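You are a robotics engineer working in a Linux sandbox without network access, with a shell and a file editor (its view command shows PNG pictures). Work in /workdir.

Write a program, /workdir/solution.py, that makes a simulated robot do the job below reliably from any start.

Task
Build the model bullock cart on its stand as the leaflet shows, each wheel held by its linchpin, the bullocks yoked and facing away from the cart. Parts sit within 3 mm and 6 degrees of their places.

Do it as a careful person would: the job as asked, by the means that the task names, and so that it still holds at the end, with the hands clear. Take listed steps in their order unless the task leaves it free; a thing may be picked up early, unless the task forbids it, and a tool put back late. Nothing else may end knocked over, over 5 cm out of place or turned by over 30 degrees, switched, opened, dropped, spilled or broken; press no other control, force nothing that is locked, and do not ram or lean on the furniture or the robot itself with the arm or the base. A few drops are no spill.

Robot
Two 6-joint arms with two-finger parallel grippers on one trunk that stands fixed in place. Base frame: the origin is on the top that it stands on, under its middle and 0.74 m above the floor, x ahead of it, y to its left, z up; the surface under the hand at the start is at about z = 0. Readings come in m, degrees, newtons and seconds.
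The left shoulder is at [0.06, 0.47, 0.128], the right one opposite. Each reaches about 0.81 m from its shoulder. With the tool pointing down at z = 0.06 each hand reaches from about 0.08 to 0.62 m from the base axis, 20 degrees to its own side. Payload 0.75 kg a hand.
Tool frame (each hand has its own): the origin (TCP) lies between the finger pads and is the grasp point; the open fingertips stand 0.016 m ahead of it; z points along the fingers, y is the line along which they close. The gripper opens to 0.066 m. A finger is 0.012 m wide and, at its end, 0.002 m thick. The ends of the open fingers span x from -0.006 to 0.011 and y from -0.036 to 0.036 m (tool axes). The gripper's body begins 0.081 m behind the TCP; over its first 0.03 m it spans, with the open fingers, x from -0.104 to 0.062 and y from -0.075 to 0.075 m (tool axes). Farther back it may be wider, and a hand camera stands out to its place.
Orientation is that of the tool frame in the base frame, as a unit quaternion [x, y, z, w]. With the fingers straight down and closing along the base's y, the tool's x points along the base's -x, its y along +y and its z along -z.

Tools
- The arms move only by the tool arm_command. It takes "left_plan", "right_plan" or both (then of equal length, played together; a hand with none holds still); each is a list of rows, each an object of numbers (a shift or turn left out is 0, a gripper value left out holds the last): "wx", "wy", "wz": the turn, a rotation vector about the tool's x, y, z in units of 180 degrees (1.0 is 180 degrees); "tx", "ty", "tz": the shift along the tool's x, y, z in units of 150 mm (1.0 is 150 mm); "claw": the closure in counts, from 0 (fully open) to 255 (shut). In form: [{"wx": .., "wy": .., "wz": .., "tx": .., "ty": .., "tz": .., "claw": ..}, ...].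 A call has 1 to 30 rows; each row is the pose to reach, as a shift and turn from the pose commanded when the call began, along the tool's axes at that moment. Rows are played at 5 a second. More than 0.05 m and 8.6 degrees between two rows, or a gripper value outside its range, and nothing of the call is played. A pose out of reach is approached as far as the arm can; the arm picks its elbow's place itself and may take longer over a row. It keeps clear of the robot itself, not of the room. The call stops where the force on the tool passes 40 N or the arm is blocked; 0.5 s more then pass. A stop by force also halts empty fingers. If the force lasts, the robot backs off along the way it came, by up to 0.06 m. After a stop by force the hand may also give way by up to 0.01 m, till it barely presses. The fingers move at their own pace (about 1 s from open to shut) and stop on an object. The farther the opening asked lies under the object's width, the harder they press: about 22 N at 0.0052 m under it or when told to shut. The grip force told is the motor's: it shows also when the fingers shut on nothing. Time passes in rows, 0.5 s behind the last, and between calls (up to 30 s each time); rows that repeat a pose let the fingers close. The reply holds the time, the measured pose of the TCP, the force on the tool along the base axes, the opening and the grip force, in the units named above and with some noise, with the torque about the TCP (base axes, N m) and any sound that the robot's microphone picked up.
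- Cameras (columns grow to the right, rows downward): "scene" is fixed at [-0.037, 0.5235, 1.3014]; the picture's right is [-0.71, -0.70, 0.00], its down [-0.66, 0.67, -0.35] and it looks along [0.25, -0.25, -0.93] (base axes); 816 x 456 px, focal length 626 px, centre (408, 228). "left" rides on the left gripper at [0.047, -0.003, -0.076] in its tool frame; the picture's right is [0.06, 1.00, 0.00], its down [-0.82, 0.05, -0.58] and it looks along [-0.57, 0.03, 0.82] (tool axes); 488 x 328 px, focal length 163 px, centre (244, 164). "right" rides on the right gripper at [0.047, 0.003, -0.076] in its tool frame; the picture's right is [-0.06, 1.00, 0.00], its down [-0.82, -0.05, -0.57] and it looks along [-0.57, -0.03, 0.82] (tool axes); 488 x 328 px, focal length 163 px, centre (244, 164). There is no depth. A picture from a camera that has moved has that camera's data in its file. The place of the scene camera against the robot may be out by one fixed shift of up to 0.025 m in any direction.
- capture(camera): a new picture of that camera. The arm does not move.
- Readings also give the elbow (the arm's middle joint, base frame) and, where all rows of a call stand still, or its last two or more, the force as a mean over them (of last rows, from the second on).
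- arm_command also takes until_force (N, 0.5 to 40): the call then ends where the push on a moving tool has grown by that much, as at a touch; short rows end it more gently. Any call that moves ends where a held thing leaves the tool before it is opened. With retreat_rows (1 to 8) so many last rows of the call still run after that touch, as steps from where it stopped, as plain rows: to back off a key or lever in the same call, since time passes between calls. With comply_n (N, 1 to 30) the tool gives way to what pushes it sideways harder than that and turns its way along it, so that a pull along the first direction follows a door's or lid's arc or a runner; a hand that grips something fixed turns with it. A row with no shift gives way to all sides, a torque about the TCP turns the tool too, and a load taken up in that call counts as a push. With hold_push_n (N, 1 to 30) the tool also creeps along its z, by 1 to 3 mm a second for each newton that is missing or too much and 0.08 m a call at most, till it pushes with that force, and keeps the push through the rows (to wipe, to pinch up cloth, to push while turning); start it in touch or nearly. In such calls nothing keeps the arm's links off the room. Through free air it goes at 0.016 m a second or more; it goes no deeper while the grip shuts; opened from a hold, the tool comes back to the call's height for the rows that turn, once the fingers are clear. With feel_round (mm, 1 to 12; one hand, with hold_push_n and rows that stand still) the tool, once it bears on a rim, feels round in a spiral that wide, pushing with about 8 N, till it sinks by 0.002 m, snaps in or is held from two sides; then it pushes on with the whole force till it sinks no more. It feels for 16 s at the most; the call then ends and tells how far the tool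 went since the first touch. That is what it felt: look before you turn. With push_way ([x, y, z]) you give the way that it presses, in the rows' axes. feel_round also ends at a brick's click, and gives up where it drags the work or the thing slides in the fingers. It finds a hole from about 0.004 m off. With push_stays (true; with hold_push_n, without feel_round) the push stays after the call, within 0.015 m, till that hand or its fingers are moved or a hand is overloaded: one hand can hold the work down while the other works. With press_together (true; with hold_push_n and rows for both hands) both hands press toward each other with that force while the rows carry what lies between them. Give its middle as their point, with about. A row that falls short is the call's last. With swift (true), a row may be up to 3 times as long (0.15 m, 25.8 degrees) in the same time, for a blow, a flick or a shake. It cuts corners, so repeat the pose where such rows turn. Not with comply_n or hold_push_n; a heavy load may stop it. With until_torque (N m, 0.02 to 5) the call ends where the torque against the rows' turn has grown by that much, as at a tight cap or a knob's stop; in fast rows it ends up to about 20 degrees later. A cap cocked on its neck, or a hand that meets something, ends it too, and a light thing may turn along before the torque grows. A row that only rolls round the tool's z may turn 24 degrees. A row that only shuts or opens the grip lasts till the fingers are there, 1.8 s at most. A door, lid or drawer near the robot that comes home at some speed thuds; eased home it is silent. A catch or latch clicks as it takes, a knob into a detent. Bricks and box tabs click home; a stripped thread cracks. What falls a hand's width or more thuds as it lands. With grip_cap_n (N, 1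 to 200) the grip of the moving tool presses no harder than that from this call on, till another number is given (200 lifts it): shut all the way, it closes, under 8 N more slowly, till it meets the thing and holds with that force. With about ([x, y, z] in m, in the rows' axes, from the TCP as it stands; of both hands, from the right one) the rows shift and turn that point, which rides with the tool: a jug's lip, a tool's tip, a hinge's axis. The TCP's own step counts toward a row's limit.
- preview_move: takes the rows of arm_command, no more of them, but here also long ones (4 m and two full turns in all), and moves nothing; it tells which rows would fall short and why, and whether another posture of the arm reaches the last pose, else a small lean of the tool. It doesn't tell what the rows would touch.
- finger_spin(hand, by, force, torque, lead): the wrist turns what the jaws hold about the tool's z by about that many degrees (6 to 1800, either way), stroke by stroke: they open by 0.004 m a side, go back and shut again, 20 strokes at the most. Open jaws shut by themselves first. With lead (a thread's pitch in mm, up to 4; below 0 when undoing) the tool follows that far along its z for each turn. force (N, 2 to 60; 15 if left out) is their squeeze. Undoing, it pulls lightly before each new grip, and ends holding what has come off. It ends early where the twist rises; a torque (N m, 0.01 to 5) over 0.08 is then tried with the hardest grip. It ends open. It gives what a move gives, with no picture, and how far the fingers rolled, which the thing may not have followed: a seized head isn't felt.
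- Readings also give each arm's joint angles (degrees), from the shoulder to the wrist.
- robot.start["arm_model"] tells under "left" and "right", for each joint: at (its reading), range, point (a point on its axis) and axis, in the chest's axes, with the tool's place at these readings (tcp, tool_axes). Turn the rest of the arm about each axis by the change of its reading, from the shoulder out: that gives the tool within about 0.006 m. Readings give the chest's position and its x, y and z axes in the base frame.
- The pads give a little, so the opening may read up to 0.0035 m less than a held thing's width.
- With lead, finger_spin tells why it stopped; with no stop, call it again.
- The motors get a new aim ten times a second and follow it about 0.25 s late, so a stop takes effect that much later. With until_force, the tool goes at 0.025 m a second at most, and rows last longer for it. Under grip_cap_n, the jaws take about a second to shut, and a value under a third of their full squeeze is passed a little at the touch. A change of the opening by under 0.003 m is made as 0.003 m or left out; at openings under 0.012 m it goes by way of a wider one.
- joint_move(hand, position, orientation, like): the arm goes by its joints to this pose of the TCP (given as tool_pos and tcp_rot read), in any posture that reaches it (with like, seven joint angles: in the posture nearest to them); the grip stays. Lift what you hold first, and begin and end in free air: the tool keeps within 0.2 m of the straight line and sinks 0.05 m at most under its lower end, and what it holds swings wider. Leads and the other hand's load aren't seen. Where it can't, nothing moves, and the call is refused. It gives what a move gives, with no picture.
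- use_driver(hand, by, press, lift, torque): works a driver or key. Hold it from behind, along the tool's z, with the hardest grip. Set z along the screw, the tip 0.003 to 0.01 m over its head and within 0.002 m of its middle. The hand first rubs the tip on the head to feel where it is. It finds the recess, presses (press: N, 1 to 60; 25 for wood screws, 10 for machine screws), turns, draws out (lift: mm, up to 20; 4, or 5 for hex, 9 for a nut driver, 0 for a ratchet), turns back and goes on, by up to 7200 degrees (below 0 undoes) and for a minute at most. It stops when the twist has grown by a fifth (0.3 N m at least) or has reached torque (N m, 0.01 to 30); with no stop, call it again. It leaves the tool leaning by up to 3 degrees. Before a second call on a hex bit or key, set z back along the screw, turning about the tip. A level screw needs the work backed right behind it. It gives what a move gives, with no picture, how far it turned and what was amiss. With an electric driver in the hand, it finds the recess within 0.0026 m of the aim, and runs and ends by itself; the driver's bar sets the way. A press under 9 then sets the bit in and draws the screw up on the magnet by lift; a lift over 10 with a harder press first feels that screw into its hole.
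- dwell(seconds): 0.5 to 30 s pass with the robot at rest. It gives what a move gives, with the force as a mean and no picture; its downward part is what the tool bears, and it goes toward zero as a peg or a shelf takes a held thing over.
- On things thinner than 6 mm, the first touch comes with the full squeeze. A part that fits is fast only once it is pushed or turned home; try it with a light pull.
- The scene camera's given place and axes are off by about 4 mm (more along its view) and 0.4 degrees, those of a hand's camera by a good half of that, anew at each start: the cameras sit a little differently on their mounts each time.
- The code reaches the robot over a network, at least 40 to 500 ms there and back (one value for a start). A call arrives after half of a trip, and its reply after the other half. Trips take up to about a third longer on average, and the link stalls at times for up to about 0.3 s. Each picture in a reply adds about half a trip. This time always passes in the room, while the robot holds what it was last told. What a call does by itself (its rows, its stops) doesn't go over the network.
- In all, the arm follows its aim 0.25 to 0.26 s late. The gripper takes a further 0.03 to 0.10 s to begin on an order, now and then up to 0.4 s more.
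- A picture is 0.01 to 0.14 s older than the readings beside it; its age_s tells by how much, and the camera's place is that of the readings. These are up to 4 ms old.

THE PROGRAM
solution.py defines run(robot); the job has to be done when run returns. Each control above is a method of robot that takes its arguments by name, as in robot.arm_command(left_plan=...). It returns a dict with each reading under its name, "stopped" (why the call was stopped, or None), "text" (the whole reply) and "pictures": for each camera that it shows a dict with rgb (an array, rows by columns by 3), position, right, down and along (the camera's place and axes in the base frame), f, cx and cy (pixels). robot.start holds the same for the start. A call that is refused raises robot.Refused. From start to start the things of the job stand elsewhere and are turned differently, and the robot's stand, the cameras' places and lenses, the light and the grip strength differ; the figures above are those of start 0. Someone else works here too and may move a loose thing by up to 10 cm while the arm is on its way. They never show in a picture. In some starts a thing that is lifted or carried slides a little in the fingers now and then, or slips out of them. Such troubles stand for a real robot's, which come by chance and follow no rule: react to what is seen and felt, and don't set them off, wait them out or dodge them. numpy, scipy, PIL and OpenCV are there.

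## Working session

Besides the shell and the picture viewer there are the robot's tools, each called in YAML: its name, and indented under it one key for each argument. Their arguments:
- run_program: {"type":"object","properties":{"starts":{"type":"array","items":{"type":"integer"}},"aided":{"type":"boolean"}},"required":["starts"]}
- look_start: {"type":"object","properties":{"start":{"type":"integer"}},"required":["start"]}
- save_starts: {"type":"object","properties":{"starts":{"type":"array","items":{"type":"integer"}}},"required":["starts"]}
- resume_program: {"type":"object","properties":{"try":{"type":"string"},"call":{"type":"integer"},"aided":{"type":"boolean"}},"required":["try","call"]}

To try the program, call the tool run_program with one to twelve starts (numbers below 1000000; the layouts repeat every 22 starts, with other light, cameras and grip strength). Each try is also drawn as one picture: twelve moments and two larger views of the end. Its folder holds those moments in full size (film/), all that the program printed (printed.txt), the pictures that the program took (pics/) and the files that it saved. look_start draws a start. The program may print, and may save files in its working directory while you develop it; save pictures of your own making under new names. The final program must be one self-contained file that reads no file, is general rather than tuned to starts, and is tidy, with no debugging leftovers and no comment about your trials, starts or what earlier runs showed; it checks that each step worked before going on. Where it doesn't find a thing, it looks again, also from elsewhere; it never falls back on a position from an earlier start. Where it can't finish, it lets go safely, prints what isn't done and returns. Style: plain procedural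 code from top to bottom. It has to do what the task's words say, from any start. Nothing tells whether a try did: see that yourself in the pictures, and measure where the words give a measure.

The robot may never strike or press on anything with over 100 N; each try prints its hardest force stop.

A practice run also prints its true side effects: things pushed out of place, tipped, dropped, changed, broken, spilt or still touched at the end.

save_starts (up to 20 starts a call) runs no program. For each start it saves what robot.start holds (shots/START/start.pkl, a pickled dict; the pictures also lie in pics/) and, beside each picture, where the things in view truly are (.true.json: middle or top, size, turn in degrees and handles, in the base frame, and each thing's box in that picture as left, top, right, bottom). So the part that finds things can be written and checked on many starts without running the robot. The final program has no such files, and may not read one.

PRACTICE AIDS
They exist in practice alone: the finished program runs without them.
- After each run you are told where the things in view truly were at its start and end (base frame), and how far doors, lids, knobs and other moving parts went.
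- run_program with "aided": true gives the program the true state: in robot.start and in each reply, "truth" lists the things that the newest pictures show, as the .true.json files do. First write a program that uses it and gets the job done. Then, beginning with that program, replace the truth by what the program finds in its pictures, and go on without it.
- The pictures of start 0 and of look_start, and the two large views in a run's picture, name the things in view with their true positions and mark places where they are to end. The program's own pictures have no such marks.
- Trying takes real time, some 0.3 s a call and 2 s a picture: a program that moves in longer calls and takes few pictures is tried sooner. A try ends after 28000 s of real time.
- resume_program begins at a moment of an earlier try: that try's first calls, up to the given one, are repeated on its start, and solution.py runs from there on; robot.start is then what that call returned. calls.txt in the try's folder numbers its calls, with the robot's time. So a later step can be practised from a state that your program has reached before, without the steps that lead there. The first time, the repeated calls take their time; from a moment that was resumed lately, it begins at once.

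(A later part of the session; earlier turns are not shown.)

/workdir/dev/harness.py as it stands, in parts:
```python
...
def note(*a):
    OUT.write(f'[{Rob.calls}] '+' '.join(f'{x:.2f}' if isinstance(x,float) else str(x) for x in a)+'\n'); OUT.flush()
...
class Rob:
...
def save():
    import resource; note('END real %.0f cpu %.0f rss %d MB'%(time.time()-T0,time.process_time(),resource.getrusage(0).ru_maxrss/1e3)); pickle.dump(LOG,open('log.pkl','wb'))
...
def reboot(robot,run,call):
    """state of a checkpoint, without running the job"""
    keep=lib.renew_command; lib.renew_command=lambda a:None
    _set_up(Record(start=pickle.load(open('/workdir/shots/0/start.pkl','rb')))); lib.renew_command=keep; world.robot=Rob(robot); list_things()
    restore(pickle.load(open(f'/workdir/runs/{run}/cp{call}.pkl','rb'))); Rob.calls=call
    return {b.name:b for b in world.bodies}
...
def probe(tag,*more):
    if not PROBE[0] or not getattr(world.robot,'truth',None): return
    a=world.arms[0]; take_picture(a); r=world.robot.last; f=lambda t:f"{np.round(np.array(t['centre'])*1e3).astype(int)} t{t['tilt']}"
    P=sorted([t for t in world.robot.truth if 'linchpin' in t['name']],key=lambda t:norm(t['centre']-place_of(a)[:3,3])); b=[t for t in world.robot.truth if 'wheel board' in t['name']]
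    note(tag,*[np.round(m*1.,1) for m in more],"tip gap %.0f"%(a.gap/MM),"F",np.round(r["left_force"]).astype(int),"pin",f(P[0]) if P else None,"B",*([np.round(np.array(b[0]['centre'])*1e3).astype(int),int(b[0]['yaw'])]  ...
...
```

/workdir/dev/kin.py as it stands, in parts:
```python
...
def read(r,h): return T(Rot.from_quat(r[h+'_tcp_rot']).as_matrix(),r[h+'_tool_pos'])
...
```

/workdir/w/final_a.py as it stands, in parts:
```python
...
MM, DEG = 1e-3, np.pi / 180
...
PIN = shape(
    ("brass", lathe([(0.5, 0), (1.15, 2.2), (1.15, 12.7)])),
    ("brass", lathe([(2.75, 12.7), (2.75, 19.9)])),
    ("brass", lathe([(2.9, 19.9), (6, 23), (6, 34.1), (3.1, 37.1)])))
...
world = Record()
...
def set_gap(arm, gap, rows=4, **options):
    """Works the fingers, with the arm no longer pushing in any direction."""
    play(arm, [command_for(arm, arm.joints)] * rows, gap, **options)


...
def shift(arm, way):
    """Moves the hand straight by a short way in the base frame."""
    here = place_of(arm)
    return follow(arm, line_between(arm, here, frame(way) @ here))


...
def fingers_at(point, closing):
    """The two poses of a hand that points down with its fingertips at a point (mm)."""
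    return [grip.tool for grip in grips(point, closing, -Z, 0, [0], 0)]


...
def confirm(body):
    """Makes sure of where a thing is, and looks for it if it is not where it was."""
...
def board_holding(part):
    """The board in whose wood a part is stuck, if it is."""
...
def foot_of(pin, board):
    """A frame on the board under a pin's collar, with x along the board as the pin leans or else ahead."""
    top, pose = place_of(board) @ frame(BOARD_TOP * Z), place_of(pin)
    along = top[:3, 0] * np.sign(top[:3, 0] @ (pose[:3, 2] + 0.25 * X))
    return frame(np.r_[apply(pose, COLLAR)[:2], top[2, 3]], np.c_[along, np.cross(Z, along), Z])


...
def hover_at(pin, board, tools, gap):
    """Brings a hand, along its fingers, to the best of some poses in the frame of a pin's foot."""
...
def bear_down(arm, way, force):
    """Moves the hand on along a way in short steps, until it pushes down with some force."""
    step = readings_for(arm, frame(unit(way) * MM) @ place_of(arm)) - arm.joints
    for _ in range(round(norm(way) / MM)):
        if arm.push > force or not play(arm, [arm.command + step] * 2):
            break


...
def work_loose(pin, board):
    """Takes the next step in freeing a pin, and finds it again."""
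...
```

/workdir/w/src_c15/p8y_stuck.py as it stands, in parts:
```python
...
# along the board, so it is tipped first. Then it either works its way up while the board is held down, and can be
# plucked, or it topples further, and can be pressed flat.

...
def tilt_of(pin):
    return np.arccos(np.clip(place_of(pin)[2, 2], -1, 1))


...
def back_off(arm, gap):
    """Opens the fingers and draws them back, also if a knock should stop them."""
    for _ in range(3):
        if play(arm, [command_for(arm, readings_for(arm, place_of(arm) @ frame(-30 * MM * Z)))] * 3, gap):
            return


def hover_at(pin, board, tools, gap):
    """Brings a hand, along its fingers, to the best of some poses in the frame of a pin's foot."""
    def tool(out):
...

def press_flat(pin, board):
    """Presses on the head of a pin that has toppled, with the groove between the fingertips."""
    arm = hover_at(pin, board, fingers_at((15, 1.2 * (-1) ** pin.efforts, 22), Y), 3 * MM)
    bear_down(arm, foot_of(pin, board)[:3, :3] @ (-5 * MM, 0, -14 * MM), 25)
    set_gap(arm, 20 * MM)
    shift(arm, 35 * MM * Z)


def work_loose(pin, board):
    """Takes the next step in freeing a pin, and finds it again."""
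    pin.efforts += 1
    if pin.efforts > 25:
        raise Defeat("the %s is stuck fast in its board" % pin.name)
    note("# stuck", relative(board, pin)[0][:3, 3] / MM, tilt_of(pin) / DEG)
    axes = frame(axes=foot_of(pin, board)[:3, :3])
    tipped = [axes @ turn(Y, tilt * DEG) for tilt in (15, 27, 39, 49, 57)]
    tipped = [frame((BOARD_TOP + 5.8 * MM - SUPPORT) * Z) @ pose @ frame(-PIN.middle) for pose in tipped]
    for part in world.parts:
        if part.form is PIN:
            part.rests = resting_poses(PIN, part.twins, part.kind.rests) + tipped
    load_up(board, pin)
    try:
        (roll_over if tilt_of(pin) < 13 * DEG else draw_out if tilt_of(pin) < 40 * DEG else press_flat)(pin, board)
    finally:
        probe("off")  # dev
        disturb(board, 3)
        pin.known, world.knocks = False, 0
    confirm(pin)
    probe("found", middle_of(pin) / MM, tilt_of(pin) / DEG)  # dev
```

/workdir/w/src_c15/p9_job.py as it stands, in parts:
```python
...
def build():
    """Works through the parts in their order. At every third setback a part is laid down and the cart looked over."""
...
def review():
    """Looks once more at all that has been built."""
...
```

```bash
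cd /workdir; sed -n 32,38p src/p2_shapes.py; cat > /workdir/solution.py <<'F'
import sys; sys.path.insert(0,'/workdir/dev')
from harness import *
def press(pin,board,at,way,force=25):
    arm = hover_at(pin, board, fingers_at(at, Y), 3 * MM)
    probe('hover')
    way=foot_of(pin, board)[:3, :3] @ (np.array(way)*MM)
    for k in range(3): bear_down(arm, way/3, force)
    set_gap(arm, 20 * MM)
    shift(arm, 35 * MM * Z)
def run(robot):
  try:
    B=reboot(robot,'106_start109',225); pin=B['left linchpin']; board=B['first board']
    lib.draw_out=lib.press_flat=lambda p,b:press(p,b,(10,1.2*(-1)**p.efforts,27),(6,0,-18))
    lib.confirm(pin) if pin.known else None
    for k in range(4):
        if not pin.known: confirm(pin)
        if not board_holding(pin): break
        work_loose(pin,board)
  finally: save()
F
grep -n "CHECKPOINT 2[23]" runs/106_start109/notes.txt; sed -n 1,3p runs/106_start109/calls.txt;  grep -n "risen" runs/106_start109/notes.txt | head -4
```

```text
PIN = shape(
    ("brass", lathe([(0.5, 0), (1.15, 2.2), (1.15, 12.7)])),
    ("brass", lathe([(2.75, 12.7), (2.75, 19.9)])),
    ("brass", lathe([(2.9, 19.9), (6, 23), (6, 34.1), (3.1, 37.1)])))
DOLL = shape(
    ("green", lathe([(5.8, 0), (7, 1.4), (7, 22.5), (6.5, 25), (3.8, 28.3)])),
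    ("skin", egg((0, 0, 32.6), (5.7, 5.9, 5.9), 90)),
168:[225] CHECKPOINT 225 risen real 1527
177:[234] CHECKPOINT 234 left linchpin real 1542
1 0.9 s joint_move
2 1.7 s joint_move
3 5.4 s arm_command
138:[183] CHECKPOINT 183 risen real 1459
168:[225] CHECKPOINT 225 risen real 1527
198:[267] CHECKPOINT 267 risen real 1598
230:[313] CHECKPOINT 313 risen real 1673
```

```bash
cd /workdir; sed -i "s/'106_start109',225/'106_start109',234/" solution.py
```

```text
(no output)
```

resume_program:
  try: "106_start109"
  call: 234
  aided: true

```text
start 109: the program ran to its end; ended at 484 s after 40 calls; force stops 0; side effects: none; picture: runs/110_start109/film.png
truly, at the start (base frame, m): cart stand middle [0.306, 0.183, 0.04], turned -90.0 degrees; cart wheel middle [0.405, 0.525, 0.044], turned 0.0 degrees; brass linchpin middle [0.221, 0.52, 0.02], turned 51.0 degrees; cart side rail middle [0.377, -0.121, 0.026], turned -92.0 degrees; cart wheel middle [0.405, 0.45, 0.044], turned 0.0 degrees; brass linchpin middle [0.193, 0.476, 0.006], turned -12.0 degrees; cart side rail middle [0.374, -0.176, 0.026], turned -92.0 degrees; white toy bullock middle [0.394, 0.37, 0.047], turned -90.0 degrees; black toy bullock middle [0.378, -0.062, 0.047], turned -92.0 degrees; cart bed middle [0.316, 0.006, 0.035], turned -92.0 degrees; cart yoke middle [0.227, -0.12, 0.027], turned -92.0 degrees; green peg doll middle [0.251, 0.627, 0.021], turned -111.0 degrees; cart body board middle [0.309, -0.074, 0.011], turned -92.0 degrees; green cloth middle [0.388, -0.278, 0.024], its own corners [[0.388, -0.267, 0.001], [0.304, -0.326, 0.002], [0.439, -0.246, 0.033], [0.515, -0.295, 0.001]], 17% lying open; cart leaflet middle [0.605, 0.209, 0.133],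 turned -90.0 degrees; yellow plug middle [0.259, -0.392, 0.02], turned -90.0 degrees
truly, at the end (base frame, m): cart stand middle [0.306, 0.183, 0.04], turned -90.0 degrees; cart wheel middle [0.371, 0.138, 0.057], turned 0.0 degrees; brass linchpin middle [0.192, 0.483, 0.006], turned 16.0 degrees; cart side rail middle [0.377, -0.121, 0.026], turned -92.0 degrees; cart wheel middle [0.371, 0.227, 0.057], turned 180.0 degrees; brass linchpin middle [0.175, 0.483, 0.006], turned 148.0 degrees; cart side rail middle [0.374, -0.176, 0.026], turned -92.0 degrees; white toy bullock middle [0.395, 0.371, 0.047], turned -91.0 degrees; black toy bullock middle [0.378, -0.062, 0.047], turned -92.0 degrees; cart bed middle [0.316, 0.006, 0.035], turned -92.0 degrees; cart yoke middle [0.227, -0.12, 0.027], turned -92.0 degrees; green peg doll middle [0.251, 0.627, 0.021], turned -111.0 degrees; cart wheel board middle [0.346, 0.451, 0.007], turned -91.0 degrees; yellow plug middle [0.259, -0.434, 0.02], turned -90.0 degrees; yellow plug middle [0.259, -0.392, 0.02], turned -90.0 degrees; green plug middle [0.259, -0.476, 0.02], turned -90.0 degrees
[267] looking for left linchpin
```

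```bash
cd /workdir; grep -v " pic\|settle" runs/110_start109/notes.txt | cut -c1-170
```

```text
[234] views left left linchpin 45 45 17.27 (np.float64(0.1094036229720252), np.float64(0.16940362297202521))
[236] # stuck [-120.44  587.41    3.53] 27.58
[242] # hover 0 [0.03 0.23] [-0.04 -0.28 -0.01 -0.06  0.07 -0.65]
[243] hover tip gap 3 F [0 2 5] pin [222 519  20] t25 B [347 449   7] -90
[250] down tip gap 4 F [-3 -4 14] pin [222 523  20] t49 B [346 451   7] -91
[257] down tip gap 3 F [0 0 4] pin [192 483   6] t90 B [346 451   7] -91
[264] down tip gap 3 F [0 0 4] pin [192 483   6] t90 B [346 451   7] -91
[267] off tip gap 20 F [ 1  0 -7] pin [192 483   6] t90 B [346 451   7] -91
[267] looking for left linchpin
[267] identify left linchpin False [] 
[269] identify left linchpin False [1.6] [182.78 481.84  10.41]
[271] identify left linchpin True [1.89 1.55] [183.33 481.63   7.8 ]
[271] views left left linchpin 27 27 16.71 (np.float64(0.1094036229720252), np.float64(0.16940362297202521))
[274] found [183.7 480.1   5.9] 91.10 tip gap 20 F [-7  0  1] pin [192 483   6] t90 B [346 451   7] -91
[274] END real 252 cpu 6 rss 196 MB
```

```bash
cd /workdir; cat > /workdir/solution.py <<'F'
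import sys; sys.path.insert(0,'/workdir/dev')
from harness import *
def tip_further(pin,board):
    arm = hover_at(pin, board, fingers_at((10, 1.2*(-1)**pin.efforts, 27), Y), 3 * MM)
    probe('hover')
    bear_down(arm, foot_of(pin, board)[:3, :3] @ (2*MM,0,-6*MM), 15)
    set_gap(arm, 20 * MM)
    shift(arm, 35 * MM * Z)
def run(robot):
  try:
    B=reboot(robot,'106_start109',234); pin=B['left linchpin']
    lib.draw_out=tip_further
    confirm(pin)
    for k in range(5):
        if not pin.known: confirm(pin)
        if not board_holding(pin): break
        work_loose(pin,board_holding(pin))
  finally: save()
F
```

```text
(no output)
```

resume_program:
  try: "106_start109"
  call: 234
  aided: true

```text
start 109: the program ran to its end; ended at 528 s after 65 calls; force stops 0; side effects: none; picture: runs/111_start109/film.png
truly, at the start (base frame, m): cart stand middle [0.306, 0.183, 0.04], turned -90.0 degrees; cart wheel middle [0.405, 0.525, 0.044], turned 0.0 degrees; brass linchpin middle [0.221, 0.52, 0.02], turned 51.0 degrees; cart side rail middle [0.377, -0.121, 0.026], turned -92.0 degrees; cart wheel middle [0.405, 0.45, 0.044], turned 0.0 degrees; brass linchpin middle [0.193, 0.476, 0.006], turned -12.0 degrees; cart side rail middle [0.374, -0.176, 0.026], turned -92.0 degrees; white toy bullock middle [0.394, 0.37, 0.047], turned -90.0 degrees; black toy bullock middle [0.378, -0.062, 0.047], turned -92.0 degrees; cart bed middle [0.316, 0.006, 0.035], turned -92.0 degrees; cart yoke middle [0.227, -0.12, 0.027], turned -92.0 degrees; green peg doll middle [0.251, 0.627, 0.021], turned -111.0 degrees; cart body board middle [0.309, -0.074, 0.011], turned -92.0 degrees; green cloth middle [0.388, -0.278, 0.024], its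 own corners [[0.388, -0.267, 0.001], [0.304, -0.326, 0.002], [0.439, -0.246, 0.033], [0.515, -0.295, 0.001]], 17% lying open; cart leaflet middle [0.605, 0.209, 0.133], turned -90.0 degrees; yellow plug middle [0.259, -0.392, 0.02], turned -90.0 degrees
truly, at the end (base frame, m): cart stand middle [0.306, 0.183, 0.04], turned -90.0 degrees; cart wheel middle [0.371, 0.138, 0.057], turned 0.0 degrees; brass linchpin middle [0.232, 0.524, 0.02], turned 74.0 degrees; cart side rail middle [0.377, -0.121, 0.026], turned -92.0 degrees; cart wheel middle [0.371, 0.227, 0.057], turned 180.0 degrees; brass linchpin middle [0.193, 0.476, 0.006], turned -12.0 degrees; cart side rail middle [0.374, -0.176, 0.026], turned -92.0 degrees; white toy bullock middle [0.395, 0.37, 0.047], turned -91.0 degrees; black toy bullock middle [0.378, -0.062, 0.047], turned -92.0 degrees; cart bed middle [0.316, 0.006, 0.035], turned -92.0 degrees; cart yoke middle [0.227, -0.12, 0.027], turned -92.0 degrees; green peg doll middle [0.251, 0.627, 0.021], turned -111.0 degrees; cart wheel board middle [0.347, 0.45, 0.007], turned -91.0 degrees; yellow plug middle [0.259, -0.434, 0.02], turned -90.0 degrees; yellow plug middle [0.259, -0.392, 0.02], turned -90.0 degrees; green plug middle [0.259, -0.476, 0.02], turned -90.0 degrees
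[257] looking for left linchpin
[292] looking for left linchpin
```

```bash
cd /workdir; grep -v " pic\|settle\|views\|identify" runs/111_start109/notes.txt | cut -c1-170
```

```text
[236] # stuck [-134.05   69.97    3.2 ] 27.38
[246] # hover 0 [0.02 0.3 ] [ 0.41 -0.55 -0.65  0.1  -0.07 -0.24]
[247] hover tip gap 3 F [1 0 5] pin [222 519  20] t24 B [347 449   7] -90
[254] down tip gap 4 F [0 0 7] pin [221 517  20] t44 B [348 447   7] -90
[257] off tip gap 20 F [ 1  1 -7] pin [222 517  20] t49 B [348 447   7] -90
[257] looking for left linchpin
[264] found [232.2 513.5  16.8] 50.60 tip gap 20 F [0 1 4] pin [224 516  20] t53 B [348 447   7] -90
[264] # stuck [-137.71   69.92    4.73] 50.57
[273] # hover 0 [0.02 0.32] [ 0.18  0.46  0.02  0.06 -0.13  0.2 ]
[289] down tip gap 3 F [ 0  2 18] pin [230 521  20] t89 B [347 450   7] -91
[292] off tip gap 20 F [ 3 -1 -6] pin [232 524  20] t90 B [347 450   7] -91
[292] looking for left linchpin
[299] found [240.8 522.4  20. ] 91.70 tip gap 20 F [1 1 5] pin [232 524  20] t90 B [347 450   7] -91
[299] END real 72 cpu 10 rss 235 MB
```

```bash
cd /workdir; grep -n "efforts" src/*.py | grep -v p8y; cat > /tmp/m.py <<'EOF'
from PIL import Image, ImageDraw
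import sys,glob,os
num=lambda f:int(os.path.basename(f).split('_')[0])
fs=sorted([f for f in glob.glob('/workdir/runs/109_start218/pics/*t.png')],key=num)[-120:]
im=Image.new('RGB',(12*166,10*100))
for i,f in enumerate(fs):
    p=Image.open(f).convert('RGB').crop((44,0,444,240)).resize((166,100),Image.LANCZOS); ImageDraw.Draw(p).text((2,2),os.path.basename(f)[:-4],fill=(255,0,255)); im.paste(p,(i%12*166,i//12*100))
im.save('/tmp/m.png')
EOF
python3 /tmp/m.py; grep -n "^def view_of" -A26 src/*.py | cut -d- -f3-; grep -n "^def see(" -A40 src/*.py | cut -d- -f3-
```

```text
src/p6_looking.py:36:    body.known, body.cover, body.twins, body.tries, body.efforts = False, skin(form), np.array(twins), 0, 0
src/p8_actions.py:137:    if 0 < beyond_edges(board, part).max() < 50 * MM and board.efforts < 1 + (cost > AWKWARD + 4) and board.tries < 4:
src/p8_actions.py:141:        board.efforts += 1
src/p6_looking.py:189:def view_of(body):
    """A picture of a body from a good place, if a free hand can get to one."""
    near = 0.1 + 0.5 * body.form.radius
    for distances, arm in itertools.product(((near, near + 0.06), (0.2, 0.3)), free_arms(middle_of(body))):
        tools = good_views(arm, body, distances)
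        if len(tools) and not arm.other.held:
            park(arm.other)
        if travel_to_any(arm, tools):
            return placed_picture(arm, body)
    return None


def inspect(body):
    """Looks at a body from a good place. Tells whether it was seen."""
    picture = view_of(body)
    return picture and see(picture, body)


def vagueness(body, base, points):
    """The largest standard deviation of some points of a body against a base."""
    slopes = [adjoint(frame(-point))[:3] @ relative(base, body)[1] for point in points]
    return max(np.linalg.eigvalsh(slope @ world.doubt @ slope.T)[-1] for slope in slopes) ** 0.5
src/p6_looking.py:108:def see(picture, body, enough=0.93):
    """Fits a body, farther afield till enough of its outline is borne out, and takes that in. None: not in view."""
    best, extra = None, 0
    for wider in (0, 1, 3.5):
        fit = fit_body(picture, body, likely_shift(body) * wider**2)
        if fit and (not best or outdoes(fit, best)):
            best, extra = fit, likely_shift(body) * wider**2
        if not best or is_sound(best) * (1 if best.merit > 0.72 else best.support) >= enough:
            break
    good = best and is_sound(best)
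    log_fit(picture, body, best, good, extra)
    if good:
        loosen(body, extra)
        take_fit(picture, body, best)
        body.misses = 0
    elif best and best.edges.weight.sum() > 40:
        body.misses += 1
    return good


def placed_picture(arm, body):
    """A new picture for a body, with the camera placed by the landmarks and by the hand that holds the body."""
    picture = take_picture(arm)
    for mark in world.landmarks + [world.bed] * world.bed.done:
        if mark.known and mark is not body:
            see(picture, mark, 0.6 if mark.form is BOARD else 0.85)
    if body is arm.other.held:
        see(picture, arm.other, 0)
    return picture


def look(arm, body, enough=0.93):
    return see(placed_picture(arm, body), body, enough)


def views_of(arm, point, distances, steepest, flattest):
    """Tool poses, the easiest first, from which the camera looks past the fingers at a point."""
    chance, count = world.chance, 2500
    angles = np.c_[chance.uniform(0, 360, count), 180 - chance.uniform(steepest, flattest, count),
                   chance.uniform(0, 360, count)]
    tools = np.tile(frame(), (count, 1, 1))
```

View /tmp/m.png

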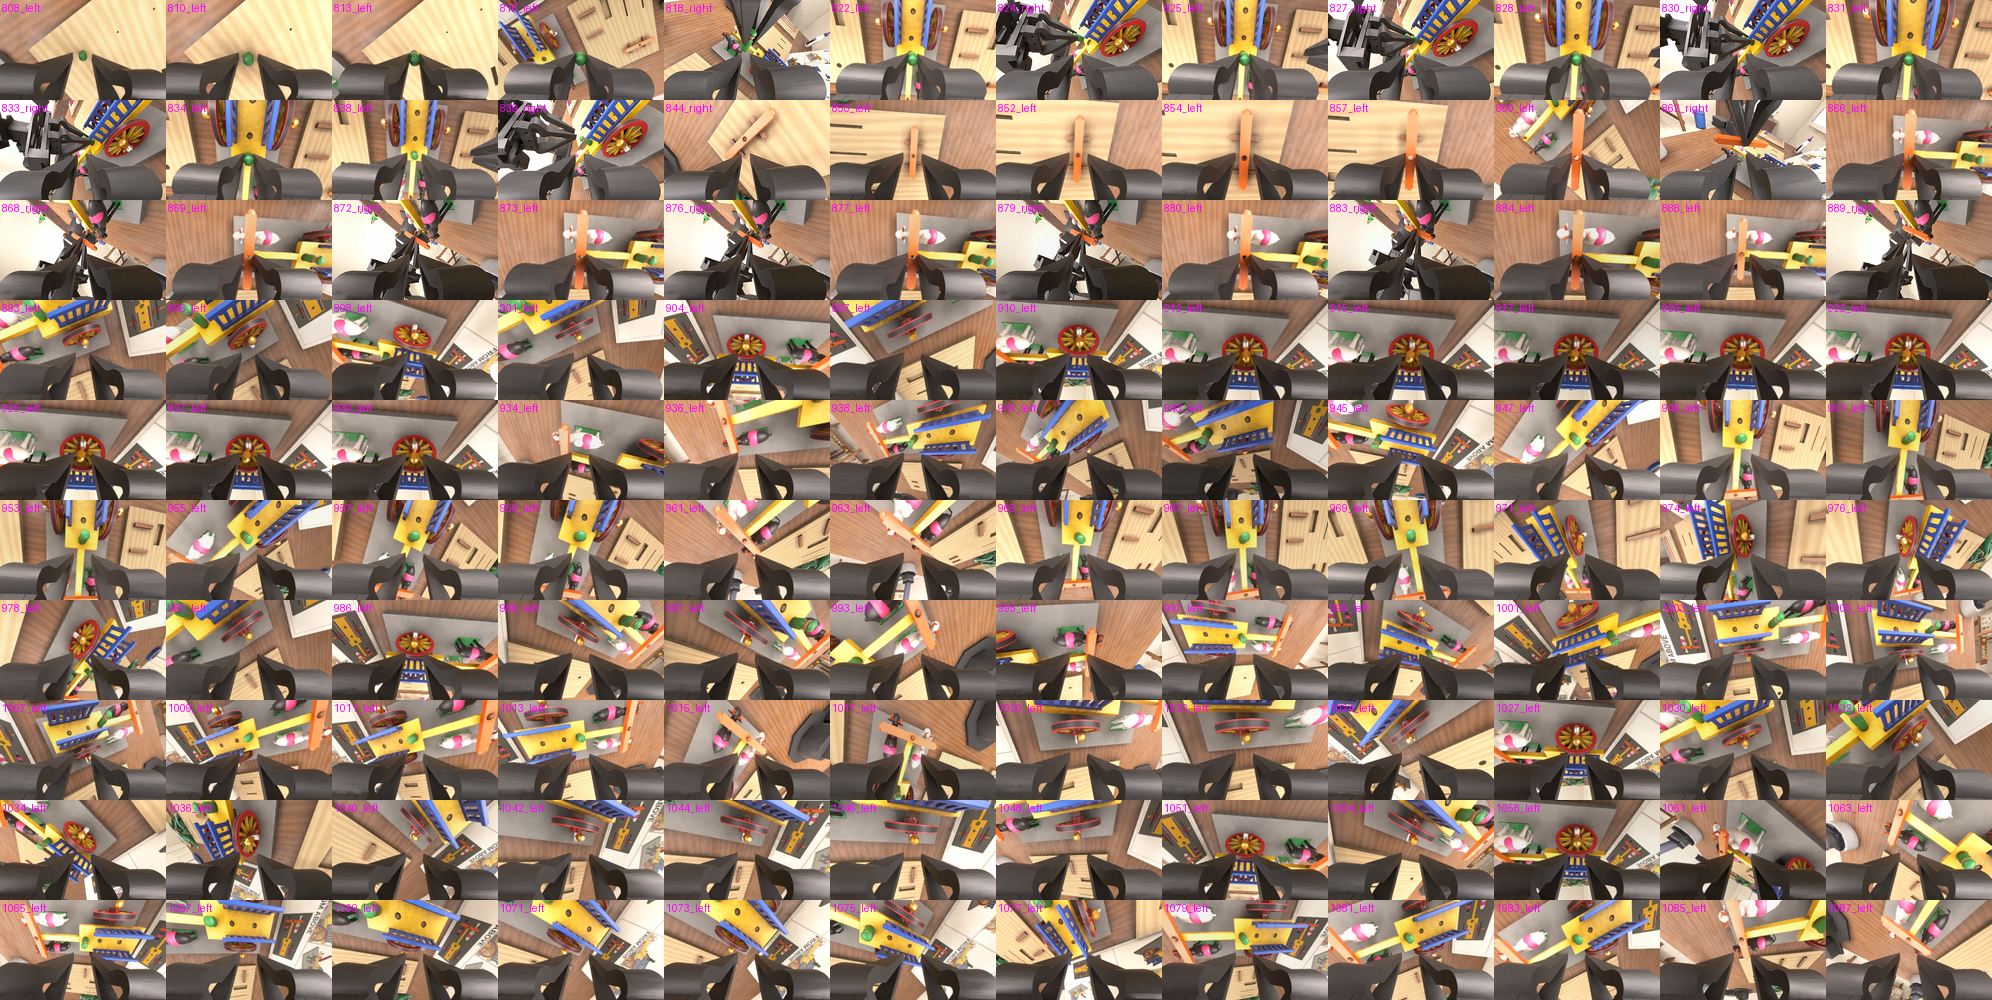

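```bash
cd /workdir; sed -n 30,42p src/p6_looking.py; grep -n "tries\b" src/p7_planning.py src/p6*.py | cut -c1-170; cat w/sub.py | head -20
python3 - <<'EOF'
import re
p='/workdir/src/p8y_stuck.py'; s=open(p).read()
s=s.replace('''# plucked, or it topples further, and can be pressed flat.''','''# plucked, or it is tipped further, and can be pressed flat.''')
s=s.replace('''def press_flat(pin, board):''','''def tip_further(pin, board):
    """Presses a little on the head of a leaning pin. Pressed flat in one go, it would shoot off."""
    arm = hover_at(pin, board, fingers_at((10, 1.2 * (-1) ** pin.efforts, 27), Y), 3 * MM)
    bear_down(arm, foot_of(pin, board)[:3, :3] @ (2 * MM, 0, -6 * MM), 15)
    set_gap(arm, 20 * MM)
    shift(arm, 35 * MM * Z)


def press_flat(pin, board):''')
s=s.replace('''def work_loose(pin, board):''','''def next_step(pin):
    """The way to go on with a stuck pin. The board creeps under one that leans, so that is not drawn out for long."""
    if tilt_of(pin) < 13 * DEG:
        return roll_over
    if tilt_of(pin) > 40 * DEG:
        return press_flat
    return next(pin.remedies)


def work_loose(pin, board):''')
s=s.replace('''    pin.efforts += 1
    if pin.efforts > 25:''','''    if not pin.efforts:
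        pin.remedies = itertools.cycle([draw_out] * 3 + [tip_further, press_flat])
    pin.efforts += 1
    if pin.efforts > 30:''')
s=s.replace('''        (roll_over if tilt_of(pin) < 13 * DEG else draw_out if tilt_of(pin) < 40 * DEG else press_flat)(pin, board)''','''        next_step(pin)(pin, board)''')
open(p,'w').write(s)
p='/workdir/src/p9_job.py'; s=open(p).read()
old='''        for _ in range(3):
            build()
            review()
            if all(part.done for part in world.parts):
                break
'''
new='''        build()
        for _ in range(3):
            review()
            if all(part.done for part in world.parts):
                break
            build()
'''
assert old in s
open(p,'w').write(s.replace(old,new))
EOF
diff -r src w/src_c15 | grep -c .; grep -n "swap\|exchange" src/*.py | head
```

```text
        renew_command(arm)
        arm.lens = as_picture(arm, robot.start["pictures"][arm.side])


def new_thing(name, form, twins=(frame(),), rests=[(0, 0, 0)]):
    body = new_body(name, form, frame(), spread(1, 1))
    body.known, body.cover, body.twins, body.tries, body.efforts = False, skin(form), np.array(twins), 0, 0
    body.rests = resting_poses(form, body.twins, rests)
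    world.things.append(body)
    return body


def put(body, pose, doubt, parent=None):
src/p7_planning.py:211:    return costs + world.chance.uniform(0, min(0.5 * part.tries, 2), np.shape(costs))
src/p6_looking.py:36:    body.known, body.cover, body.twins, body.tries, body.efforts = False, skin(form), np.array(twins), 0, 0
def sub(f,a,b,n=1):
    f=f if '/' in f else __import__('glob').glob('/workdir/src/'+f+'_*.py')[0]
    s=open(f).read(); assert s.count(a)>=1,(f,a); assert n==0 or s.count(a)==1,('many',f,a); open(f,'w').write(s.replace(a,b))
def fn(f,name,new):
    """replace a top-level function (with decorators kept)"""
    import re
    f=__import__('glob').glob('/workdir/src/'+f+'_*.py')[0]; s=open(f).read()
    m=re.search(r'^def '+name+r'\(.*?(?=\n\n\n|\n\Z|\Z)',s,re.S|re.M); assert m,name
    if new.strip(): s=s[:m.start()]+new.strip('\n')+s[m.end():]
    else: s=s[:m.start()].rstrip('\n')+s[m.end():]
    open(f,'w').write(s)
42
src/p1_geometry.py:176:        grid = np.vstack(strips + [grid[-1:]]).swapaxes(0, 1)
src/p5_motion.py:19:    points = both[:, :3] @ tools[:, :3, :3].swapaxes(1, 2) + tools[:, None, :3, 3] - SHOULDER[arm.side]
src/p5_motion.py:73:    points = cover[:, :3] @ poses[..., :3, :3].swapaxes(-1, -2) + poses[..., None, :3, 3]
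```

```bash
cd /workdir; cat > /workdir/solution.py <<'F'
import sys; sys.path.insert(0,'/workdir/dev')
from harness import *
def run(robot):
  _ck=lib.checkpoint; _ns=lib.next_step
  def ns(pin):
      f=_ns(pin); note('# step',f.__name__); return f
  def ck(tag=''):
      _ck(tag)
      P=[p for p in world.parts if p.form is PIN and p.efforts]
      if Rob.calls>800 or 'right linchpin done' in tag or P and all(p.known and not board_holding(p) for p in P): raise SystemExit
  lib.checkpoint=ck; lib.next_step=ns; lib.say=note
  try: lib.run(Rob(robot))
  except SystemExit: pass
  finally: save()
F
cat > w/st.sh <<'EOF'
for r in runs/$1_*; do echo -n "== $r"; grep -E "# stuck|# step|\] found|\] shut|!!|no room|not where" $r/notes.txt | awk '/# stuck/{printf "\n%s |",$0} /# step/{printf " %s",$4} /\] found/{e=$0; sub(/ tip gap.*/,"",e); sub(/.* /,"",e); sub(/.*pin/,"pin"); printf " -> est %s %s",e,$0} /\] shut/{printf " PLUCK"} /!!|no room|not where/{printf " (%s)",substr($0,1,60)}' | cut -c1-200; tail -2 $r/notes.txt | cut -c1-100; done
EOF
```

```text
(no output)
```

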